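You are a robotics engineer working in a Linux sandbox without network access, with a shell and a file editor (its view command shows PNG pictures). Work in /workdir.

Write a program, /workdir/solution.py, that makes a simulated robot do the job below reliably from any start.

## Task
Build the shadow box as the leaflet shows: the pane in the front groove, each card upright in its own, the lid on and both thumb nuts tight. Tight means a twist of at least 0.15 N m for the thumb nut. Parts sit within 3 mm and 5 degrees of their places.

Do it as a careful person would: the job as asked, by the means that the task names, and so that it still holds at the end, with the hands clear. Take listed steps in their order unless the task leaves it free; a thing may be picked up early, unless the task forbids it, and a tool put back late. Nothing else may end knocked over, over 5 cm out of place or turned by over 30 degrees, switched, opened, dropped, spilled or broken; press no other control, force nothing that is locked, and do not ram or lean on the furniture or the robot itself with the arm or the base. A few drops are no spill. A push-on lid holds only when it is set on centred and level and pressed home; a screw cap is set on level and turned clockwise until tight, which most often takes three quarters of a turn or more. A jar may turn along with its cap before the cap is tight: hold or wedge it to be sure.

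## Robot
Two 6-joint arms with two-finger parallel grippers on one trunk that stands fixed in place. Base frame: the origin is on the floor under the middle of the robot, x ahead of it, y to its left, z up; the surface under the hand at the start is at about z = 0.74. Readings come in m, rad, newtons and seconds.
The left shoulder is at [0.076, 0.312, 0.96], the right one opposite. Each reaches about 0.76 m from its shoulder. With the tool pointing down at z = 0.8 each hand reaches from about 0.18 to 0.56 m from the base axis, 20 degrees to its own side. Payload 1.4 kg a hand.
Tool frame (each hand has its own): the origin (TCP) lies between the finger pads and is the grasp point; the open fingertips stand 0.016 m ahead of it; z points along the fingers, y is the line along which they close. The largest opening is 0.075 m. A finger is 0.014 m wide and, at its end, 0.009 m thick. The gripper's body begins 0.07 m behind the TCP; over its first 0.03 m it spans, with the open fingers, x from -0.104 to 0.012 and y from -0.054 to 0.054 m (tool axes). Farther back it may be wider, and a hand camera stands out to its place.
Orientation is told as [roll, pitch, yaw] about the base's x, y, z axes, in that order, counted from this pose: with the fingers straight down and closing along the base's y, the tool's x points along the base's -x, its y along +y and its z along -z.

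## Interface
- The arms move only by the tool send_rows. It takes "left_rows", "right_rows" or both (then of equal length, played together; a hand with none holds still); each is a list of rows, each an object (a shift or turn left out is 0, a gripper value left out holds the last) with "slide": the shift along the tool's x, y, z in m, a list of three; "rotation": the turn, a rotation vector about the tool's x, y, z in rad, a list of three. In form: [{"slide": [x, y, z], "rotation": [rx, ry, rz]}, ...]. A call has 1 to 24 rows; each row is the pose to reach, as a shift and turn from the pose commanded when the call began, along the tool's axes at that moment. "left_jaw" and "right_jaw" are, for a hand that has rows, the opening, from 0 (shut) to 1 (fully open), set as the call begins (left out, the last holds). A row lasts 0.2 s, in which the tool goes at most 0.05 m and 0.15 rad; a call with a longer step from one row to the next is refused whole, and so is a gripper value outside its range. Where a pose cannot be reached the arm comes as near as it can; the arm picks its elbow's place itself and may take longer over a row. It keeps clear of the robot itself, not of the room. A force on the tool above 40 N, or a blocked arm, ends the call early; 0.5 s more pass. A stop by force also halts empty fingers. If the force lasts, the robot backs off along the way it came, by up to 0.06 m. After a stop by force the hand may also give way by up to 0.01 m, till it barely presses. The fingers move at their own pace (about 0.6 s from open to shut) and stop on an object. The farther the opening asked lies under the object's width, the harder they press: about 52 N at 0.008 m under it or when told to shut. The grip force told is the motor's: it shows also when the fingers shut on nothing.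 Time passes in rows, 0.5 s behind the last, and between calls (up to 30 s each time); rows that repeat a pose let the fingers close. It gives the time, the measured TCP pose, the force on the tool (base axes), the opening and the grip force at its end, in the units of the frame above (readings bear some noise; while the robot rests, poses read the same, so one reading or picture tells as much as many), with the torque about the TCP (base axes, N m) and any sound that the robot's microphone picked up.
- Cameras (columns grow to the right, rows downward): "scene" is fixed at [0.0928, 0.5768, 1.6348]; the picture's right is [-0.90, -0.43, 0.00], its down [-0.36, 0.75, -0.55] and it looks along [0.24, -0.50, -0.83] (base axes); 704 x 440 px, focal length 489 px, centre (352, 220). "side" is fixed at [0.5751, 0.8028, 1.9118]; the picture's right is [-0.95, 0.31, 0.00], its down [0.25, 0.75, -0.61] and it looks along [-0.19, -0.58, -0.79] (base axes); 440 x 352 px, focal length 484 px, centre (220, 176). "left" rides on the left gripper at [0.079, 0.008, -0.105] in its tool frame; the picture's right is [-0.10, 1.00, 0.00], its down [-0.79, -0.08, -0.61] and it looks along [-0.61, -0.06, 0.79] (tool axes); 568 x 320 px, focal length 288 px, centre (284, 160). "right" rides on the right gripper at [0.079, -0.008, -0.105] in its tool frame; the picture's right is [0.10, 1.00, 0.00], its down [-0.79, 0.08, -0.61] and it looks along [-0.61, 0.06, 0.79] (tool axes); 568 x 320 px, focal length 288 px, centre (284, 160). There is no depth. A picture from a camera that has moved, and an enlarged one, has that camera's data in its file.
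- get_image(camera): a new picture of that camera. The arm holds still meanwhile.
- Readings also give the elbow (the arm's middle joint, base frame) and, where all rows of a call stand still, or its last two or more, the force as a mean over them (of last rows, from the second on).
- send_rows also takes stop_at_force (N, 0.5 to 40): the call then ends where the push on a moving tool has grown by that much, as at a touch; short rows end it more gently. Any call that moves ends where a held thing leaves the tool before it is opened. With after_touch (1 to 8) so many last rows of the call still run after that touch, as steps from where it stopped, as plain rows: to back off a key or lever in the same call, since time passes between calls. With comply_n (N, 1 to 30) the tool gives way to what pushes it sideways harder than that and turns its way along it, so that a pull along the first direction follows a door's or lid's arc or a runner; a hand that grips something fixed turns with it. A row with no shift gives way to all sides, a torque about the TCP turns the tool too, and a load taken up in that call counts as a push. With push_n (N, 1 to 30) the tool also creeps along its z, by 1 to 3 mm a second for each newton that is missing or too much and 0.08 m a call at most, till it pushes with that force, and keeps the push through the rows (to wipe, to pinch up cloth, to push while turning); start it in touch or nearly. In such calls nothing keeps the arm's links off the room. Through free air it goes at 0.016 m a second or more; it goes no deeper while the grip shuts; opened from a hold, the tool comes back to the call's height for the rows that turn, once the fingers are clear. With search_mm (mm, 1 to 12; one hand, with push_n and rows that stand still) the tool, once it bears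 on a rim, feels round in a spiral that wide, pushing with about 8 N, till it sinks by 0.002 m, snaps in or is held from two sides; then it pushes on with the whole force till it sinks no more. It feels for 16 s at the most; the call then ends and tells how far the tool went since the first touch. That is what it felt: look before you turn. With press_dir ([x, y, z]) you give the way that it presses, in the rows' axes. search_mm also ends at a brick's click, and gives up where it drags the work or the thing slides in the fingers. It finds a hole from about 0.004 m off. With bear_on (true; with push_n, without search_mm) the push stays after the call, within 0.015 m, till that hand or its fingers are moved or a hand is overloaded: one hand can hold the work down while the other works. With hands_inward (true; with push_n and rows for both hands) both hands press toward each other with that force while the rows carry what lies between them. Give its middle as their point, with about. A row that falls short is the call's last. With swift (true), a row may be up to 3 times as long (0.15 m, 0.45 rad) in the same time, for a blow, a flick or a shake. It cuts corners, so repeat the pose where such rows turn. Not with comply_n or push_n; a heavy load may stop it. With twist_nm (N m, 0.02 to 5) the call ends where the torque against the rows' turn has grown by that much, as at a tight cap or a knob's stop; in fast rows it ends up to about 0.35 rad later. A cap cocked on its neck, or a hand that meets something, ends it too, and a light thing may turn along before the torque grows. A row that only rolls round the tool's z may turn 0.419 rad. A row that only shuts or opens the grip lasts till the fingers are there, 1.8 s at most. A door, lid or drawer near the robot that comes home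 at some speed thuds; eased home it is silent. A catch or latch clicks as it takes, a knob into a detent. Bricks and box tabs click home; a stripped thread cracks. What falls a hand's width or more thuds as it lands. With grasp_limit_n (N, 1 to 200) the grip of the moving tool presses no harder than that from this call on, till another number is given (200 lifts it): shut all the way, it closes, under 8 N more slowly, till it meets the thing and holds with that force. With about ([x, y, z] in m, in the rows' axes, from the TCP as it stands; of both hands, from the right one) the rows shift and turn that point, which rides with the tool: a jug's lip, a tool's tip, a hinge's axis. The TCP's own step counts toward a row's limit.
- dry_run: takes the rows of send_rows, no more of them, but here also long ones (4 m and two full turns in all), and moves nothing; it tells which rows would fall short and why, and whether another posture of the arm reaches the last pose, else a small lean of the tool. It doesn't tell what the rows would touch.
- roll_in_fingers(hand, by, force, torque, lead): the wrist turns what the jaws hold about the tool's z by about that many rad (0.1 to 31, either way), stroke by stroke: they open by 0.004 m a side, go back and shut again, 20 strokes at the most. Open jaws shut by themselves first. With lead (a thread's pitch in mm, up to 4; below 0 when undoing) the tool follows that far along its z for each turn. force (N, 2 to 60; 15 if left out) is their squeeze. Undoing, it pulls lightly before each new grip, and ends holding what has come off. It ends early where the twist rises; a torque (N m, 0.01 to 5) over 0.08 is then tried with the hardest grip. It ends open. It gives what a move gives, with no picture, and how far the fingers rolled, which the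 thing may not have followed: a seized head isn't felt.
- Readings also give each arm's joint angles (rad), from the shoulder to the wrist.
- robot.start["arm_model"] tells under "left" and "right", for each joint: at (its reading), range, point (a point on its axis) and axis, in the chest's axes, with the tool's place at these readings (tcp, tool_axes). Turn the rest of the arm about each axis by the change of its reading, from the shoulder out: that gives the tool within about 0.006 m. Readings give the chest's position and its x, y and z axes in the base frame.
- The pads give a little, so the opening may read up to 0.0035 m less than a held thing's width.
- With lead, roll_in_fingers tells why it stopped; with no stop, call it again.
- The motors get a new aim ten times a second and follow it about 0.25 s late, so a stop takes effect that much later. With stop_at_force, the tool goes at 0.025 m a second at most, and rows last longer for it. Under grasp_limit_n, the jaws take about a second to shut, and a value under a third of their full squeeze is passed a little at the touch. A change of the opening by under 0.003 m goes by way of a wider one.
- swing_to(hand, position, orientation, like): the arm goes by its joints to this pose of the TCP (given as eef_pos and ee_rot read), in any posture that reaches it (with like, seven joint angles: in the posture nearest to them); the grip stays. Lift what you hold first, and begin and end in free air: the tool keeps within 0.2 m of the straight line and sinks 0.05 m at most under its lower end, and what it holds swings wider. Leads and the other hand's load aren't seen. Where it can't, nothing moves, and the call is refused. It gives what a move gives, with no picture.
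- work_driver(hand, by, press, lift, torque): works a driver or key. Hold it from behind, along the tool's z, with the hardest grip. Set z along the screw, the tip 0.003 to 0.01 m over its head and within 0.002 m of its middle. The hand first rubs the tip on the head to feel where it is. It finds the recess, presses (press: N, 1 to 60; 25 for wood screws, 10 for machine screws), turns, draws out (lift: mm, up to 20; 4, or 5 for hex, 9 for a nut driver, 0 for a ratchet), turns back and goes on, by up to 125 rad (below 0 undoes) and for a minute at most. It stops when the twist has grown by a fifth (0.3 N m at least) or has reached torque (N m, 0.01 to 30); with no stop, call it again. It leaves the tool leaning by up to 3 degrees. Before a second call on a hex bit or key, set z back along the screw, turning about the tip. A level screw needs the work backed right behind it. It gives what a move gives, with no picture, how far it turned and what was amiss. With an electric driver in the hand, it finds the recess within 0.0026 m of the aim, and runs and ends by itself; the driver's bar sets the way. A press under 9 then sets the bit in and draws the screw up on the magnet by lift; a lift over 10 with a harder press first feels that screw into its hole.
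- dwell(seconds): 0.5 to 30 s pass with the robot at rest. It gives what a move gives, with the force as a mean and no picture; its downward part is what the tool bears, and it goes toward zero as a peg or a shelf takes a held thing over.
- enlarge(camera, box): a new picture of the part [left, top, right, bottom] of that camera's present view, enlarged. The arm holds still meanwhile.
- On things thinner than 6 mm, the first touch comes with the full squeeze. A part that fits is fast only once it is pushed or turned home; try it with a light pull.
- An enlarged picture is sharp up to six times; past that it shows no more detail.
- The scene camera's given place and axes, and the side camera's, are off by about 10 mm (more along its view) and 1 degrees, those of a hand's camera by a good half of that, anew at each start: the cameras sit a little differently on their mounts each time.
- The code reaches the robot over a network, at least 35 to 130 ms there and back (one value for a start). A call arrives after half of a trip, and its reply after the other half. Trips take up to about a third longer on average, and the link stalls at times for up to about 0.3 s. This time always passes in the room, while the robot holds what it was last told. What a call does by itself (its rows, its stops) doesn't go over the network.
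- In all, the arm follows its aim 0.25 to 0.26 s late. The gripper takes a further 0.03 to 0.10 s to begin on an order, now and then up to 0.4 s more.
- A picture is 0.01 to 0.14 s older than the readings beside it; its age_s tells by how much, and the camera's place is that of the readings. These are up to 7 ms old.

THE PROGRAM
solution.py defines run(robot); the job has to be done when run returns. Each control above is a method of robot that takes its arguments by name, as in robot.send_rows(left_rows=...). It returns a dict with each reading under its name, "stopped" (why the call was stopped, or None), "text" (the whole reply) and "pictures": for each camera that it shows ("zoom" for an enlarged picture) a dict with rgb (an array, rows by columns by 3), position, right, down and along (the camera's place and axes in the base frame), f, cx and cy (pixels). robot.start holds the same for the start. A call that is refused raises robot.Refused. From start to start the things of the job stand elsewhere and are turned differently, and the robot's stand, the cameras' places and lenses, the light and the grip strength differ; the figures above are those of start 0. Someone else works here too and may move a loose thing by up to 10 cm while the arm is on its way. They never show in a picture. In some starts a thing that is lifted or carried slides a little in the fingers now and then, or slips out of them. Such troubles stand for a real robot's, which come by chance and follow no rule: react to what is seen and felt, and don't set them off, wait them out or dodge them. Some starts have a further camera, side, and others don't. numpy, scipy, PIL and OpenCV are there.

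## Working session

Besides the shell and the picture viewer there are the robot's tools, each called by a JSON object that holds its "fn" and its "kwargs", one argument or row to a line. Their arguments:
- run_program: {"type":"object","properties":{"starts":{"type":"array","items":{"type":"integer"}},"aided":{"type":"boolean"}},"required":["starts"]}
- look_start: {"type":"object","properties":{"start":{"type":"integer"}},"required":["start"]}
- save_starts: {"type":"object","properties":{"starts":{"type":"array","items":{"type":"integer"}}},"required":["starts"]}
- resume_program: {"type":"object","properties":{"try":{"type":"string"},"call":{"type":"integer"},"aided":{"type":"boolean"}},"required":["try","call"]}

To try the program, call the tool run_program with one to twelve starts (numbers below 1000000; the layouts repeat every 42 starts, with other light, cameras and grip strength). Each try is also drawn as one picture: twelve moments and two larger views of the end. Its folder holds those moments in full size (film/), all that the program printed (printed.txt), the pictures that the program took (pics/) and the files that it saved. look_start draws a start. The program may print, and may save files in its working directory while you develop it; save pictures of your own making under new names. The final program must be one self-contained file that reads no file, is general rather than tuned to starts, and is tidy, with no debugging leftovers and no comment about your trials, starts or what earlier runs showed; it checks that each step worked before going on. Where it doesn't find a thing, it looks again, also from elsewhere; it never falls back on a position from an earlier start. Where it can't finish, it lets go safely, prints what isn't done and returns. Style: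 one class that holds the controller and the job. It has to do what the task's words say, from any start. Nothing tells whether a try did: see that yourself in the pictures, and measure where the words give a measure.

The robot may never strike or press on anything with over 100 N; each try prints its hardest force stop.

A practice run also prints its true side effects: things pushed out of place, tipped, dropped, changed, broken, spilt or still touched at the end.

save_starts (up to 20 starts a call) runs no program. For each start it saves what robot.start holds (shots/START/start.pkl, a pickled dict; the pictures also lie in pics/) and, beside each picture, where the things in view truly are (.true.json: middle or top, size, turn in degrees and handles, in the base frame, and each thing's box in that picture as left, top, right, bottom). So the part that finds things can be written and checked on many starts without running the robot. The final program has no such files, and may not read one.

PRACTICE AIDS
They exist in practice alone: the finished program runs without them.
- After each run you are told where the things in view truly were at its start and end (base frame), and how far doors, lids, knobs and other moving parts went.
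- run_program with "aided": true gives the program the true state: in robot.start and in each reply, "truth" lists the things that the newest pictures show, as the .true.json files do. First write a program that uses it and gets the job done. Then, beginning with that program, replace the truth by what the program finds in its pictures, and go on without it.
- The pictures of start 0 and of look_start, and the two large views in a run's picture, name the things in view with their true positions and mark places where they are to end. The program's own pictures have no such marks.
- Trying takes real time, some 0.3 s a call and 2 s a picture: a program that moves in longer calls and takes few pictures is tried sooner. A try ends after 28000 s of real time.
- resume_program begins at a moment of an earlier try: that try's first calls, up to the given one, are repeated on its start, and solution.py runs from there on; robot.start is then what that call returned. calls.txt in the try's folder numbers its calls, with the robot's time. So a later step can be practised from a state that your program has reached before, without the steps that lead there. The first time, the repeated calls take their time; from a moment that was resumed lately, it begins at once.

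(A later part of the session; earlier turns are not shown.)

View /workdir/tmp/a.png

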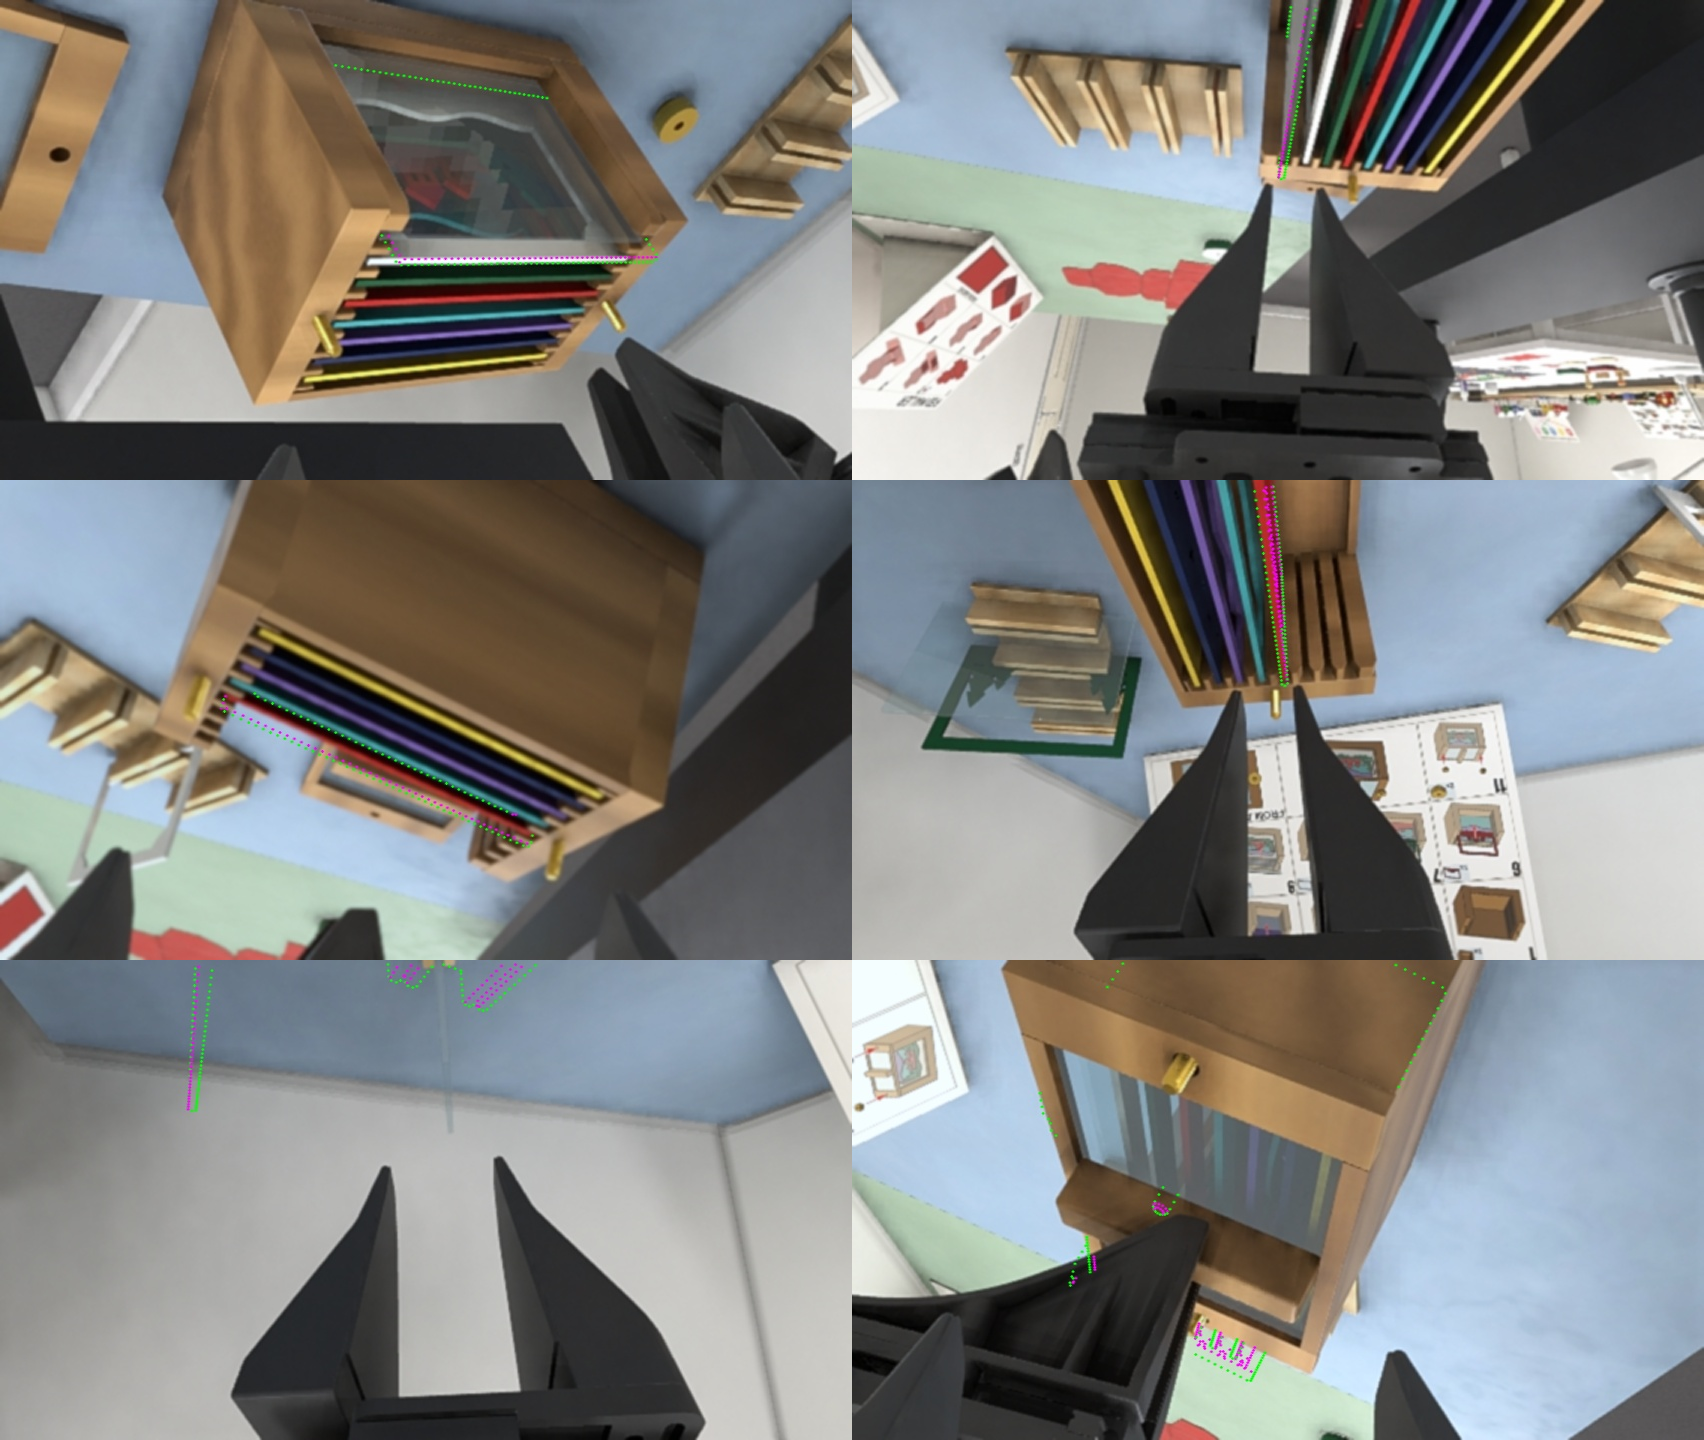

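```bash
cd /workdir && ls && wc -l src/*.py tmp/*.py && cat mk.sh && cat src/a_head.py src/b_arm.py src/c_shapes.py
```

```text
mk.sh
pics
runs
shots
solution.py
src
start0
tmp
    94 src/a_head.py
    45 src/b_arm.py
    97 src/c_shapes.py
   109 src/d_parts.py
    37 src/d_zgrips.py
   194 src/e_vision.py
    66 src/f_space.py
   177 src/g_motion.py
   245 src/h_sight.py
   104 src/i_plan.py
   318 src/j_job.py
  1382 tmp/_built.py
    27 tmp/ba.py
    96 tmp/base.py
   122 tmp/debug.py
    19 tmp/dev.py
    89 tmp/dims.py
    69 tmp/fing.py
    31 tmp/kin.py
    14 tmp/kin0.py
    19 tmp/l1.py
    16 tmp/m_step.py
     2 tmp/main.py
    18 tmp/o1.py
    15 tmp/o2.py
    10 tmp/o3.py
    14 tmp/o4.py
    14 tmp/o5.py
    40 tmp/o6.py
    19 tmp/o7.py
    15 tmp/o8.py
     4 tmp/o9.py
    51 tmp/off.py
    33 tmp/p1.py
    31 tmp/r1.py
    15 tmp/r2.py
    26 tmp/reach.py
    16 tmp/rect.py
    22 tmp/s1.py
    12 tmp/sheet.py
    10 tmp/sum.py
    14 tmp/t1.py
    16 tmp/t2.py
    28 tmp/t3.py
    20 tmp/t4.py
    25 tmp/t5.py
    24 tmp/t6.py
    14 tmp/t7.py
    21 tmp/t8.py
    19 tmp/t9.py
  3918 total
#!/bin/bash
# mk.sh [main-file]: development build
cat src/*.py tmp/debug.py ${1:-tmp/main.py} > solution.py && python -c "import solution"
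"""Builds the shadow box: eight sheets from back to front, the lid, two thumb nuts.

Things are found by fitting the edges of their known shapes to the pictures: roughly in
the fixed camera, then closely in the hand cameras, relative to the fingers.
"""
import itertools
from types import SimpleNamespace

import cv2
import numpy as np
from scipy.optimize import least_squares, linear_sum_assignment
from scipy.sparse.csgraph import dijkstra
from scipy.spatial import ConvexHull
from scipy.spatial.transform import Rotation

MM = 0.001
DEG = np.pi / 180
TABLE = 0.74


# ---------------------------------------------------------------- poses (4 x 4 matrices)

def shift(x=0.0, y=0.0, z=0.0):
    offset = np.stack(np.broadcast_arrays(x, y, z), -1)
    pose = np.tile(np.eye(4), offset.shape[:-1] + (1, 1))
    pose[..., :3, 3] = offset
    return pose


def turn(x=0.0, y=0.0, z=0.0):
    vector = np.stack(np.broadcast_arrays(x, y, z), -1)
    pose = np.tile(np.eye(4), vector.shape[:-1] + (1, 1))
    pose[..., :3, :3] = Rotation.from_rotvec(vector.reshape(-1, 3)).as_matrix().reshape(vector.shape + (3,))
    return pose


def inverse(pose):
    back = pose.copy()
    back[..., :3, :3] = np.swapaxes(pose[..., :3, :3], -1, -2)
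    back[..., :3, 3:] = -back[..., :3, :3] @ pose[..., :3, 3:]
    return back


def apply(pose, points):
    moved = np.asarray(points) @ np.swapaxes(pose[..., :3, :3], -1, -2)
    return moved + (pose[..., None, :3, 3] if pose.ndim > 2 else pose[:3, 3])


def step_pose(step):
    return shift(*step[:3]) @ turn(*step[3:])


def step_between(a, b):
    """Shift and rotation vector that lead from pose a to pose b, in a's axes."""
    rel = inverse(a) @ b
    return np.r_[rel[:3, 3], Rotation.from_matrix(rel[:3, :3]).as_rotvec()]


def along(a, b, shares):
    """Poses on the straight way from a to b."""
    step = np.multiply.outer(step_between(a, b), shares)
    return a @ shift(*step[:3]) @ turn(*step[3:])


def gap(a, b):
    step = step_between(a, b)
    return np.linalg.norm(step[:3]), np.linalg.norm(step[3:])


def standing(x, y, yaw, z=TABLE):
    return shift(x, y, z) @ turn(z=yaw)


def yaw_of(pose):
    return np.arctan2(pose[..., 1, 0], pose[..., 0, 0])


def level(pose):
    return standing(pose[0, 3], pose[1, 3], yaw_of(pose))


def wrap(angle, period=2 * np.pi):
    return (angle + period / 2) % period - period / 2


def grid(*axes):
    return np.stack(np.meshgrid(*axes, indexing='ij'), -1).reshape(-1, len(axes))


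SAME = np.eye(4)
DOWN = turn(y=np.pi)
FACINGS = turn(z=np.array([0, np.pi]))


# ---------------------------------------------------------------- the arms

SIDE = {'left': -1, 'right': 1}
OTHER = {'left': 'right', 'right': 'left'}
JOINT_LOW = np.array([-2.583, -1.536, 0.035, -1.536, 0.035, -2.059])
JOINT_HIGH = np.array([3.019, 2.059, 3.054, 1.536, 3.107, 2.059])
UPPER_ARM, FOREARM, WRIST_LINK = 0.264, np.hypot(0.06, 0.245), 0.074
FOREARM_BEND = np.arctan2(0.06, 0.245)
WRIST_TO_TCP = shift(0.044, 0, 0.1663)
CAMERA_POINT = np.array([0.079, 0, -0.105, 1])


def shoulder(hand):
    return shift(0.06, -0.3 * SIDE[hand], 0.96)


def link_poses(hand, joints):
    """Poses of the forearm (at the elbow), the wrist link and the tool."""
    q, side = np.moveaxis(np.asarray(joints), -1, 0), SIDE[hand]
    elbow = shoulder(hand) @ turn(z=side * q[0]) @ shift(0.02) @ turn(y=q[1]) @ shift(z=UPPER_ARM) @ turn(y=q[2])
    wrist = elbow @ shift(-0.06, 0, 0.245) @ turn(y=q[3])
    tool = wrist @ shift(z=WRIST_LINK) @ turn(x=side * (q[4] - np.pi / 2)) @ turn(z=side * q[5]) @ WRIST_TO_TCP
    return elbow, wrist, tool


def joints_for(hand, tool):
    """Joint angles for tool poses, and how far (0.1 m counts 1) the arm is from full stretch or its own column."""
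    side, rows = SIDE[hand], np.moveaxis(tool[..., :3, :], -2, 0)
    x, y, z = (row @ inverse(WRIST_TO_TCP)[:, 3] - at for row, at in zip(rows, shoulder(hand)[:3, 3]))
    bearing = np.arctan2(y, x)
    cos, sin = np.cos(bearing)[..., None], np.sin(bearing)[..., None]
    outward, across = cos * rows[0] + sin * rows[1], cos * rows[1] - sin * rows[0]
    pitch = np.arctan2(outward[..., 2], rows[2][..., 2]) % (2 * np.pi)
    swing = np.arcsin(np.clip(-across[..., 2], -1, 1))
    roll = np.arctan2(across[..., 0], across[..., 1])
    out, up = np.hypot(x, y) - 0.02 - WRIST_LINK * np.sin(pitch), z - WRIST_LINK * np.cos(pitch)
    span = np.hypot(out, up)
    bend = np.arccos(np.clip((span ** 2 - UPPER_ARM ** 2 - FOREARM ** 2) / (2 * UPPER_ARM * FOREARM), -1, 1))
    lift = np.arctan2(out, up) - np.arctan2(FOREARM * np.sin(bend), UPPER_ARM + FOREARM * np.cos(bend))
    bend = bend + FOREARM_BEND
    joints = np.stack([side * bearing, lift, bend, pitch - lift - bend, np.pi / 2 + side * swing, side * roll], -1)
    off_column = np.hypot(*(row @ CAMERA_POINT - at for row, at in zip(rows[:2], shoulder(hand)[:2, 3]))) - 0.075
    return joints, 10 * np.minimum(UPPER_ARM + FOREARM - span, off_column)


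# ---------------------------------------------------------------- shapes (sizes in mm)

def block(xs, ys, zs):
    return grid(xs, ys, zs).astype(float)


def ring(radius, z, x=0.0, sides=24):
    angle = np.arange(sides) * 2 * np.pi / sides
    return np.c_[x + radius * np.cos(angle), radius * np.sin(angle), np.full(sides, z)]


def mirrored(solids):
    return solids + [np.asarray(solid) * [-1, 1, 1] for solid in solids]


def facets(corners):
    """Planes and edges (two ends, two face normals) of a convex solid."""
    hull = ConvexHull(corners)
    planes, face = np.unique(hull.equations.round(6) + 0.0, axis=0, return_inverse=True)
    face = face.ravel()
    edges = [(*hull.points[np.delete(hull.simplices[i], k)], planes[face[i], :3], planes[face[j], :3])
             for i, others in enumerate(hull.neighbors) for k, j in enumerate(others)
             if face[i] < face[j]]
    return planes, edges


def hole_rim(x, z, radius):
    rim = ring(radius, z, x, 12)
    return [(a, b, np.array([0.0, 0.0, 1.0]), ([x, 0, z] - (a + b) / 2) / radius)
            for a, b in zip(rim, np.roll(rim, 1, 0))]


def spread_out(points, count):
    """So many of the points, each as far as can be from those before."""
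    chosen, distance = [0], np.full(len(points), np.inf)
    while len(chosen) < count:
        distance = np.minimum(distance, np.linalg.norm(points - points[chosen[-1]], axis=1))
        chosen.append(distance.argmax())
    return points[chosen]


def balls_in(low, high):
    """Centres and radii of balls that fill a block."""
    radius = (high - low).min() / 2
    counts = 1 + np.ceil((high - low - 2.01 * radius) / max(1.4 * radius, 20 * MM)).astype(int)
    centres = grid(*[np.linspace(a + radius, b - radius, n) for a, b, n in zip(low, high, counts)])
    return np.c_[centres, np.full(len(centres), radius)]


def make_shape(solids, colour=None, rims=(), outside=(), spacing=4.0, glass=()):
    """Convex solids, points along those edges that stand free, and points in and around them."""
    parts = [facets(solid) for solid in solids]
    shape = SimpleNamespace(colour=colour, opaque=colour is not None, solids=[solid * MM for solid in solids],
                            planes=[planes * [1, 1, 1, MM] for planes, _ in parts],
                            outside=np.reshape(outside, (-1, 3)) * MM)
    shape.screens = shape.planes * shape.opaque + [facets(solid)[0] * [1, 1, 1, MM] for solid in glass]
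    shape.low, shape.high = np.vstack(shape.solids).min(0), np.vstack(shape.solids).max(0)
    shape.bounds = [(s.min(0), s.max(0)) for s in shape.solids] if len(solids) < 6 else [(shape.low, shape.high)]
    shape.balls = np.vstack([balls_in(*bounds) for bounds in shape.bounds])
    cloud = np.random.default_rng(0).uniform(shape.low, shape.high, (3000, 3))
    shape.inside = spread_out(cloud[depth_in(shape, cloud) > 0], 48)
    rows = []
    for is_rim, edges in ((0, [e for _, edges in parts for e in edges]), (1, rims)):
        for a, b, first, second in edges:
            length = np.linalg.norm(b - a)
            count = max(1, round(length / spacing))
            rows += [np.r_[(a + (b - a) * (k + 0.5) / count) * MM, (b - a) / length, first, second, is_rim]
                     for k in range(count)]
    rows = np.array(rows)
    points, first, second = rows[:, :3], rows[:, 6:9], rows[:, 9:12]
    inward = -(first + second) / np.linalg.norm(first + second, axis=1)[:, None]
    touching = sum(depth_in(shape, points + 0.2 * MM * (normal + 0.5 * inward)) > 0 for normal in (first, second))
    rows = rows[(touching == 0) | (rows[:, 12] == 1)]
    shape.points, shape.along, shape.first, shape.second = np.split(rows[:, :12], 4, axis=1)
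    shape.sharp = (shape.first * shape.second).sum(1) < 0.75
    return shape


def depth_in(shape, points):
    """How far inside the shape the points lie (below zero: outside)."""
    return np.max([-(points @ planes[:, :3].T + planes[:, 3]).max(-1) for planes in shape.planes], axis=0)


def hidden_by(shape, pose, eye, points):
    """Whether the shape lies between the eye and each point."""
    local = inverse(pose)
    eye, lines = apply(local, eye), (points - eye) @ local[:3, :3].T
    hidden = np.zeros(len(points), bool)
    for planes in shape.screens:
        room = -(planes[:, :3] @ eye + planes[:, 3]) - 0.03 * MM
        rate = lines @ planes[:, :3].T
        with np.errstate(divide='ignore', invalid='ignore'):
            at = room / rate
        enter = np.where(rate < 0, at, 0).max(1)
        leave = np.where(rate >= 0, at, 1).min(1)
        hidden |= enter < np.minimum(leave, 1)
    return hidden
```

```bash
cd /workdir && cat src/d_parts.py src/d_zgrips.py src/e_vision.py src/f_space.py
```

```text
# ---------------------------------------------------------------- the parts and the hand

# A colour: hue and its leeway (degrees), least and most saturation, least and most brightness.
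WOOD = (-54, 14, 0.21, 1.1, 0, 300)
PALE_WOOD = (-58, 17, 0.13, 0.65, 35, 300)
BRASS = (-77, 11, 0.45, 1.3, 35, 300)
BLACK = (0, 200, -1, 0.2, -20, 120)
WHITE = (0, 200, -1, 0.1, 120, 300)
MAT = (136, 16, 0.11, 0.25, 60, 300)

# From the back groove to the front one: colour (none: clear), and the height of the part below its window.
SHEETS = {
    'backing': ((-82, 11, 0.45, 1.4, 25, 300), 100),
    'sky': ((119, 15, 0.27, 1.0, -20, 150), 100),
    'mountain': ((67, 22, 0.22, 1.0, 10, 300), 60),
    'hill': ((179, 15, 0.25, 1.2, 10, 300), 44),
    'village': ((-4, 18, 0.4, 2.5, 0, 300), 22),
    'fir': ((-154, 16, 0.14, 1.2, -20, 200), 18),
    'snow': ((0, 200, -1, 0.09, 100, 300), 16),
    'pane': (None, 100),
}
BOX_TOP, BOX_FLOOR, STUD_X, STUD_TOP = 119.0, 18.0, 80.0, 136.0
LID_THICK, LID_TOP, NUT_HIGH, SHEET_HIGH, HOLDER_BASE = 8.0, 26.0, 14.0, 100.0, 6.0
GROOVES = 42.0 - 12.0 * np.arange(8)
SLOTS = np.array([-72.0, -24.0, 24.0, 72.0])
IN_SLOTS = shift(0, SLOTS * MM, HOLDER_BASE * MM)
HOLDERS = {'village holder': ('village', 'snow', 'mountain', 'backing'), 'pane holder': ('pane', 'fir', 'hill', 'sky')}
NUTS = ('first nut', 'second nut')
STEPS = (*SHEETS, 'lid', *NUTS)
TURNS = {'lid': 180, **dict.fromkeys(NUTS, 1)}


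def box_shape():
    half = [np.vstack([block((71, 89), (-56, 56), (BOX_FLOOR, BOX_TOP - 5)), block((73.5, 89), (-56, 56), (BOX_TOP,))])]
    for near, far in zip(np.r_[GROOVES + 2, -56], np.r_[50.3, GROOVES - 2]):
        half.append(np.vstack([block((64.7, 71), (near, far), (BOX_FLOOR, BOX_TOP - 5)),
                               block((64.7, 73.5), (near + 2.55, far - 2.55), (BOX_TOP,))]))
    return make_shape(mirrored(half) + [block((-89, 89), (-56, 56), (2, BOX_FLOOR)),
                                        block((-73.5, 73.5), (50.3, 56), (BOX_FLOOR, BOX_TOP)),
                                        block((-64.7, 64.7), (-56, -50.2), (BOX_FLOOR, 24.4))], WOOD)


def studs_shape():
    stud = np.vstack([ring(3, BOX_TOP, STUD_X, 12), ring(3, STUD_TOP - 1, STUD_X, 12), ring(2, STUD_TOP, STUD_X, 12)])
    return make_shape(mirrored([stud]), BRASS, spacing=3.0)


def lid_shape():
    bars = mirrored([block((66, 89), (-56, 56), (0, LID_THICK))])
    bars += [block((-66, 66), (48.2 * side, 56 * side), (0, LID_THICK)) for side in (-1, 1)]
    around = np.vstack([grid((-100, 100), (-30, 0, 30), (0,)), grid((-60, -20, 20, 60), (-68, 68), (0,)),
                        grid((-50, -35, 35, 50), (-30, -10, 10, 30), (3,))])
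    return make_shape(bars + [block((-8, 8), (-47.5, 47.5), (5.5, LID_TOP))], WOOD,
                      hole_rim(STUD_X, LID_THICK, 4) + hole_rim(-STUD_X, LID_THICK, 4), around,
                      glass=[block((-66, 66), (-48.2, 48.2), (2, 5))])


def holder_shape():
    rails = [block((-45, 45), (y + 2 * side, y + 8 * side), (HOLDER_BASE, 28)) for y in SLOTS for side in (-1, 1)]
    return make_shape([block((-45, 45), (-90, 90), (0, HOLDER_BASE))] + rails, PALE_WOOD)


def nut_shape():
    solids = [np.vstack([ring(12.7, 5), ring(12.7, NUT_HIGH)]), np.vstack([ring(8, 0, sides=12), ring(8, 5, sides=12)])]
    return make_shape(solids, BRASS, hole_rim(0, NUT_HIGH, 3.2), ring(26, 7, sides=40), spacing=2.0)


def sheet_shape(colour, foot):
    thick = (-1.5, 1.5)
    if foot == SHEET_HIGH:
        return make_shape([block((-70, 70), thick, (0, SHEET_HIGH))], colour, spacing=3.0)
    bars = mirrored([block((60, 70), thick, (0, SHEET_HIGH))])
    return make_shape(bars + [block((-60, 60), thick, z) for z in ((0, foot), (90, SHEET_HIGH))], colour, spacing=3.0)


def leaflet_shape():
    mat = np.vstack([grid(np.linspace(-190, 190, 10), (-15, -35), (0,)), grid((-235, 235), (-15, 0), (0,))])
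    return make_shape([np.vstack([block((-210, 210), (0, 3), (0,)), block((-210, 210), (96, 99), (265,))])],
                      WHITE, outside=mat, spacing=10.0)


def finger_shape(side):
    cuts = [block(x, (0, side * thick), (z,)) for z, x, thick in (
        (15, (-5.9, 6.2), 2.6), (-14.1, (-27.1, 8.3), 6.2), (-30, (-36.6, 9), 12), (-50, (-50.6, 9.9), 19.4),
        (-57, (-69, 10.3), 21.5), (-70, (-100, 11), 21.5))]
    return make_shape([np.vstack(pair) for pair in zip(cuts, cuts[1:])], BLACK, spacing=2.0)


SHAPES = {name: sheet_shape(*look) for name, look in SHEETS.items()}
SHAPES.update(box=box_shape(), studs=studs_shape(), lid=lid_shape(), holder=holder_shape(), nut=nut_shape(),
              leaflet=leaflet_shape())
FINGERS = {side: finger_shape(side) for side in (-1, 1)}
# Blocks round the rest of the arm, each with the link that carries it (forearm, wrist, tool).
ARM = [(link, make_shape([block(*sides)], BLACK, spacing=100.0)) for link, sides in (
    (0, ((-90, 20), (-42, 42), (-40, 250))), (1, ((-100, 45), (-42, 42), (-45, 110))),
    (2, ((-104, 12), (-58, 58), (-100, -67))), (2, ((-82, -6), (-38, 38), (-166, -100))),
    (2, ((0, 105), (-22, 22), (-136, -92))))]
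FINGER_BALLS = {side: np.c_[spread_out(shape.points, 20), np.full(20, 3 * MM)] for side, shape in FINGERS.items()}


def fingers(opening):
    return [(shape, shift(y=side * opening / 2)) for side, shape in FINGERS.items()]


def arm_parts(hand, joints, opening):
    links = link_poses(hand, joints)
    return [(shape, links[link]) for link, shape in ARM] + [(shape, links[2] @ at) for shape, at in fingers(opening)]


# ---------------------------------------------------------------- grips and seats

WIDEST, FINGERTIP = 75 * MM, 16 * MM


def pinches(walls, top, depth, spots, tilts):
    """Tool poses that pinch the top of walls which run along their x, each with how awkward it is."""
    wall, spot, flip, tilt = grid(range(len(walls)), np.array(spots) * MM, (0, np.pi), np.array(tilts) * DEG).T
    tips = walls[wall.astype(int)] @ shift(spot, 0, (top - depth) * MM) @ turn(z=flip) @ DOWN @ turn(y=tilt)
    return tips @ shift(z=-FINGERTIP), 20 * spot ** 2 + 0.17 * tilt ** 2


def make_kind(grips, widths, opening, seats=None, moves=None):
    """How a kind of thing is gripped, what the jaws then read, its seats in the box and its moves there."""
    return SimpleNamespace(grips=grips[0], awkward=grips[1], widths=np.array(widths) * MM, opening=opening * MM,
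                           seats=seats, moves=moves)


SHEET_DEPTH, SHEET_DROP, SHEET_HOVER = 14.0, 17.0, 122.0
THREAD_START, PITCH, NUT_JAWS = 6.0, 1 * MM, 40 * MM
TILTS = (-42, -30, -20, -10, 0, 12)
BOX_BLOCK = SAME, SHAPES['box'].low, SHAPES['box'].high + [0, 0, (STUD_TOP - BOX_TOP) * MM]
BOX_WALLS = np.array([shift(y=53 * MM), *(FACINGS @ shift(77 * MM) @ turn(z=np.pi / 2))])
ROLLS = turn(z=np.arange(0, 360, 20) * DEG)
ON_STUDS = shift(np.array([[-STUD_X], [STUD_X]]) * MM, 0, (BOX_TOP + LID_THICK) * MM)
KINDS = {name: make_kind(pinches(SAME[None], SHEET_HIGH, SHEET_DEPTH, (-50, -25, 0, 25, 50), TILTS), (0.9, 4.5), 34,
                         shift(0, groove * MM, BOX_FLOOR * MM) @ FACINGS, shift(z=np.array([SHEET_DROP, SHEET_HOVER]) * MM))
         for name, groove in zip(SHEETS, GROOVES)}
KINDS.update({name: make_kind((ROLLS @ shift(z=3 * MM + FINGERTIP) @ DOWN, np.zeros(len(ROLLS))), (21, 28), 50,
                              (ON_STUDS @ ROLLS).reshape(-1, 4, 4), np.array([*turn(z=np.array([-0.6, 0.6])), shift(z=0.03)]))
              for name in NUTS})
KINDS.update({name: make_kind(pinches(IN_SLOTS[:3], SHEET_HIGH, 20, (-30, 0, 30), TILTS), (0.9, 4.5), 34) for name in HOLDERS})
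KINDS.update(box=make_kind(pinches(BOX_WALLS, BOX_TOP, 25, (-35, 0, 35), TILTS), (3, 27), 50),
             lid=make_kind(pinches(turn(z=np.pi / 2)[None], LID_TOP, 16, (0,), TILTS), (12, 18), 44,
                           shift(z=BOX_TOP * MM) @ FACINGS, shift(z=np.array([0, 0.035]))))


# ---------------------------------------------------------------- pictures

def chroma(rgb):
    logs = np.log(np.asarray(rgb, np.float32) + 12)
    return logs[..., 0] - logs[..., 1], logs[..., 2] - logs[..., 1]


def white_balance(picture):
    """Channel gains that make the robot's dark parts grey."""
    rgb = cv2.blur(np.asarray(picture['rgb'], np.float32), (5, 5)).reshape(-1, 3)
    dark = rgb[(rgb.mean(1) > 25) & (rgb.mean(1) < 75) & (np.hypot(*chroma(rgb)) < 0.25)]
    return np.float32(np.median(dark[:, 1:2] / dark, axis=0)) if len(dark) > 100 else np.ones(3, np.float32)


def likeness(colour, rgb):
    """From 0 to 1: how well pixels suit a colour. An overexposed pixel may be further off in hue."""
    if colour is None:
        return np.ones(rgb.shape[:-1], np.float32)
    hue, leeway, palest, deepest, darkest, brightest = colour
    red, blue = chroma(rgb)
    off = abs(wrap(np.degrees(np.arctan2(blue, red)) - hue, 360))
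    depth, level, glare = np.hypot(red, blue), rgb.mean(-1), np.clip(rgb.max(-1) - 220, 0, 25)
    room = [(leeway + glare - off) / 6, (depth - palest * (1 - glare / 80)) / 0.05, (deepest - depth) / 0.05,
            (level - darkest) / 20, (brightest - level) / 20]
    return np.clip(np.min(room, axis=0) + 0.5, 0, 1)


def camera_pose(picture):
    pose = shift(*picture['position'])
    pose[:3, :3] = Rotation.from_matrix(np.array([picture['right'], picture['down'], picture['along']]).T).as_matrix()
    return pose


def make_view(picture, pose, gains):
    """A picture with its lens, its camera's pose, and the things that may block its sight."""
    image = cv2.GaussianBlur(np.asarray(picture['rgb'], np.float32) * gains, (0, 0), 0.7)
    return SimpleNamespace(image=image, pose=pose, f=picture['f'], blockers=[], size=np.array(image.shape[1::-1]),
                           layers={}, centre=np.array([picture['cx'], picture['cy']]) - 0.5)


def project(view, points):
    local = apply(inverse(view.pose), points)
    return local[..., :2] / np.maximum(local[..., 2:], 0.005) * view.f + view.centre


def rays(view, pixels):
    return np.c_[(pixels - view.centre) / view.f, np.ones(len(pixels))] @ view.pose[:3, :3].T


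def in_frame(view, pixels, border=2):
    return ((pixels > border) & (pixels < view.size - 1 - border)).all(-1)


def sample(image, pixels):
    pixels = np.float32(pixels)
    return cv2.remap(image, pixels[..., 0], pixels[..., 1], cv2.INTER_LINEAR, borderMode=cv2.BORDER_REPLICATE)


def covered(view, things):
    """One where the opaque ones of these (shape, pose) lie in the picture, zero elsewhere."""
    mask = np.zeros(view.image.shape[:2], np.float32)
    for shape, pose in things:
        for solid in shape.solids if shape.opaque else ():
            if (apply(inverse(view.pose) @ pose, solid)[:, 2] > 0.005).all():
                cv2.fillConvexPoly(mask, cv2.convexHull(np.int32(project(view, apply(pose, solid)).round())), 1)
    return mask


def colour_score(views, parts, poses, probes=48):
    """From 0 to 1 for each pose: how well the parts' colours fill their outlines and stay within them."""
    parts = [part for part in parts if part[0].opaque]
    within, around = np.zeros((2, len(poses), 2))
    for view in views:
        sight = 1 - covered(view, view.blockers)
        blur = 3 * MM * view.f / np.linalg.norm(poses[:, :3, 3].mean(0) - view.pose[:3, 3])
        cameras = np.float32((inverse(view.pose) @ poses)[:, :3])
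        for shape, offset in parts:
            if shape.colour not in view.layers:
                view.layers[shape.colour] = cv2.GaussianBlur(likeness(shape.colour, view.image), (0, 0), blur)
            layers = np.pad(np.dstack([view.layers[shape.colour] * sight, sight]), ((1, 1), (1, 1), (0, 0)))
            points = apply(offset, np.vstack([shape.inside[:probes], shape.outside[::48 // probes]]))
            for batch in (slice(first, first + 20000) for first in range(0, len(poses), 20000)):
                local = cameras[batch] @ np.float32(np.c_[points, np.ones(len(points))].T)
                pixels = local[:, :2] * (view.f / np.maximum(local[:, 2:], 0.005)) + np.float32(view.centre[:, None] + 1)
                found = sample(layers, pixels.swapaxes(1, 2))
                within[batch] += found[:, :probes].sum(1)
                around[batch] += found[:, probes:].sum(1)
    return within[:, 0] / (within[:, 1] + 0.4 * probes * len(parts) + 1e-9) * (1 - around[:, 0] / (around[:, 1] + 1))


def likely_poses(views, parts, poses, count):
    """The poses with the best colour scores; no two alike."""
    if len(poses) > 4000:
        poses = poses[np.argsort(-colour_score(views, parts, poses, 8))[:max(4000, len(poses) // 25)]]
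    score, best = colour_score(views, parts, poses), []
    while len(best) < count and score.max() > 0:
        best.append(poses[score.argmax()])
        near = np.linalg.norm(poses[:, :3, 3] - best[-1][:3, 3], axis=1) < 20 * MM
        score[near & (poses[:, :3, 0] @ best[-1][:3, 0] > 0.94)] = -1
    return best


def visible_edges(view, shape, pose, blockers, rough=False, limit=600):
    """The shape's edge points that the view shows (rough: on its silhouette), with their outward normals."""
    eye = view.pose[:3, 3]
    sight = apply(inverse(pose), eye) - shape.points
    faces = [(normals * sight).sum(1) > 0 for normals in (shape.first, shape.second)]
    outline = faces[0] != faces[1]
    index = np.flatnonzero(outline | (faces[0] & shape.sharp))
    index = index[in_frame(view, project(view, apply(pose, shape.points[index])))]
    points = shape.points[index]
    pixels = project(view, apply(pose, points))
    tangent = project(view, apply(pose, points + MM * shape.along[index])) - pixels
    normal = tangent[:, ::-1] * [1, -1] / np.maximum(np.linalg.norm(tangent, axis=1), 1e-9)[:, None]
    outward = project(view, apply(pose, points + MM * (shape.first + shape.second)[index])) - pixels
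    normal *= np.where((outward * normal).sum(1) < 0, -1, 1)[:, None]
    column, row = np.clip(pixels + 2.5 * normal, 0, view.size - 1).round().astype(int).T
    border = outline[index] & (covered(view, [(shape, pose)])[row, column] == 0)
    keep = np.flatnonzero(border | (not rough))
    for other, where in blockers:
        keep = keep[~hidden_by(other, where, eye, apply(pose, points[keep]))]
    if len(keep) > limit:
        keep = keep[np.linspace(0, len(keep) - 1, limit).astype(int)]
    return SimpleNamespace(points=points[keep], pixels=pixels[keep], normal=normal[keep], border=border[keep],
                           outline=outline[index][keep], length=np.linalg.norm(tangent[keep], axis=1))


def edge_candidates(view, shape, edges, reach):
    """For each edge point, offsets along its normal and how clear an edge of the shape lies there."""
    offsets = np.arange(-reach - 2.5, reach + 2.6, 0.5)
    line = edges.pixels[:, None] + offsets[None, :, None] * edges.normal[:, None]
    tangent = (edges.normal[:, ::-1] * [1, -1])[:, None]
    colours = sum(sample(view.image, line + k * tangent) for k in (-2, -1, 0, 1, 2)) / 5
    level = np.sqrt(colours[:, 1:-1].mean(-1) + 20) / 11
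    slope = np.linalg.norm(colours[:, 2:] - colours[:, :-2], axis=-1) / level
    before, peak, after = slope[:, 3:-5], slope[:, 4:-4], slope[:, 5:-3]
    offsets = offsets[5:-5] + 0.25 * np.clip((before - after) / np.minimum(before + after - 2 * peak, -1e-6), -1, 1)
    alike = likeness(shape.colour, colours)
    inner, outer = np.maximum(alike[:, :-10], alike[:, 2:-8]), alike[:, 10:]
    suits = np.where(edges.outline[:, None], inner, np.minimum(inner, outer))
    if shape.colour is not None:
        suits = np.where(edges.border[:, None], inner * (1 - 0.75 * np.minimum(outer, alike[:, 8:-2])), suits)
    clear = np.clip((peak - 1.5) / 5, 0, 1) * (peak > before) * (peak >= after) * suits
    return offsets, clear * (1 + 0.25 * np.log1p(peak / 10))


def fit(views, parts, pose, sigma, reaches=(6, 4, 3, 2), prior=None):
    """Moves the pose of a rigid group of (shape, offset) till its edges lie on those in the views.

    sigma: how far it may stray from the prior, along and about its own axes. reaches: how far
    edges are sought in each round, in pixels. Gives the pose, the share of the visible edge
    points that are matched, their number, and the pose's spread.
    """
    prior = pose if prior is None else prior
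    stiffness = np.diag(1 / np.square(sigma))
    for reach in reaches:
        sets, placed = [], [(shape, pose @ offset) for shape, offset in parts]
        for view, (shape, offset) in itertools.product(views, parts):
            edges = visible_edges(view, shape, pose @ offset, view.blockers + placed, reach > 3)
            if len(edges.points) > 3:
                edges.points = apply(offset, edges.points)
                sets.append((view, edges, *edge_candidates(view, shape, edges, reach)))
        if not sets:
            return SimpleNamespace(pose=pose, share=0.0, count=0, spread=np.asarray(sigma))
        for width in (0.7 * reach, 0.45 * reach, 0.3 * reach):
            normal_matrix, pull, matched = stiffness.copy(), stiffness @ step_between(pose, prior), []
            for view, edges, offsets, clear in sets:
                local = apply(inverse(view.pose) @ pose, edges.points)
                moved = ((project(view, apply(pose, edges.points)) - edges.pixels) * edges.normal).sum(1)
                miss = offsets - moved[:, None]
                merit = clear / (1 + np.square(miss / width)) ** 2
                best = merit.argmax(1)[:, None]
                weight, error = (np.take_along_axis(a, best, 1)[:, 0] for a in (merit, miss))
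                slope = np.c_[edges.normal, -(edges.normal * local[:, :2]).sum(1) / local[:, 2]] * view.f / local[:, 2:]
                slope = slope @ view.pose[:3, :3].T @ pose[:3, :3]
                rows = np.c_[slope, np.cross(edges.points, slope)]
                weight = weight / (2.0 * width) ** 2
                normal_matrix += rows.T @ (rows * weight[:, None])
                pull += rows.T @ (error * weight)
                matched.append((np.minimum(clear, 1) * np.exp(-0.5 * np.square(miss / 0.8))).max(1))
            pose = pose @ step_pose(np.linalg.solve(normal_matrix, pull))
    matched = np.concatenate(matched)
    return SimpleNamespace(pose=pose, share=matched.mean(), count=matched.sum(),
                           spread=np.sqrt(np.diag(np.linalg.inv(normal_matrix))))


def best_of(fits):
    return max(fits, key=lambda found: found.count * found.share)


def trusted(found):
    return found.share > 0.33 and found.count > 18


# ---------------------------------------------------------------- free space

def slab(xs, ys, zs):
    return SAME, *np.array([xs, ys, zs]).T


def blocks_of(things):
    return [(pose, low, high) for shape, pose in things for low, high in shape.bounds]


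def padded(blocks):
    return [(pose, low - 0.015, high + 0.015) for pose, low, high in blocks]


def moved_balls(pose, balls):
    centres = apply(pose, balls[:, :3])
    return np.concatenate([centres, np.broadcast_to(balls[:, 3:], centres.shape[:-1] + (1,))], -1)


def clearance(balls, blocks):
    """For each set of balls, the least distance to the blocks (below zero: inside one); 0.1 m at most."""
    least, balls = np.full(balls.shape[:-2], 0.1), np.float32(balls)
    for pose, low, high in blocks:
        local = (balls[..., :3] - np.float32(apply(pose, (low + high) / 2))) @ np.float32(pose[:3, :3])
        x, y, z = np.moveaxis(abs(local) - np.float32(high - low) / 2, -1, 0)
        outside = np.sqrt(np.maximum(x, 0) ** 2 + np.maximum(y, 0) ** 2 + np.maximum(z, 0) ** 2)
        least = np.minimum(least, (outside + np.minimum(np.maximum(np.maximum(x, y), z), 0) - balls[..., 3]).min(-1))
    return least


def arm_balls(hand, joints, opening, load=()):
    links = link_poses(hand, joints)
    sets = [(links[link], shape.balls) for link, shape in ARM]
    sets += [(links[2] @ shift(y=side * opening / 2), balls) for side, balls in FINGER_BALLS.items()]
    sets += [(links[2] @ offset, shape.balls) for shape, offset in load]
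    return np.concatenate([moved_balls(*pair) for pair in sets], -2)


JOINT_LEVERS = np.array([0.45, 0.5, 0.4, 0.27, 0.2, 0.14])
DETOURS = grid((0,), (0, -0.12, -0.26, -0.5), (-0.2, 0, 0.25), (-0.25, 0, 0.2), (0,), (0,))


def joint_line(start, goal, step):
    return np.linspace(start, goal, 2 + int(np.linalg.norm((goal - start) * JOINT_LEVERS) / step))


def find_route(start, goal, space, wanted=0.03):
    """Corners of a short way through joint space that keeps its distance; space gives that distance."""
    vias = np.vstack([end + DETOURS for end in (start, goal, (start + goal) / 2)])
    vias = vias[((vias > JOINT_LOW + 0.05) & (vias < JOINT_HIGH - 0.05)).all(1)]
    nodes = np.vstack([start, goal, vias[space(vias) > 0.4 * wanted]])
    cost = np.linalg.norm((nodes[:, None] - nodes) * JOINT_LEVERS, axis=-1) + 0.03
    tried = set()
    while True:
        before, corners = dijkstra(cost, indices=0, return_predecessors=True)[1], [1]
        while corners[0]:
            corners.insert(0, before[corners[0]])
        fresh = [leg for leg in zip(corners, corners[1:]) if leg not in tried]
        if not fresh:
            return nodes[corners]
        for leg in fresh:
            room = space(joint_line(*nodes[list(leg)], 0.012))
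            cost[leg] += 0.03 * np.sum(np.maximum(1 - room / wanted, 0) ** 2 + 30 * (room < 0))
            tried.add(leg)
```

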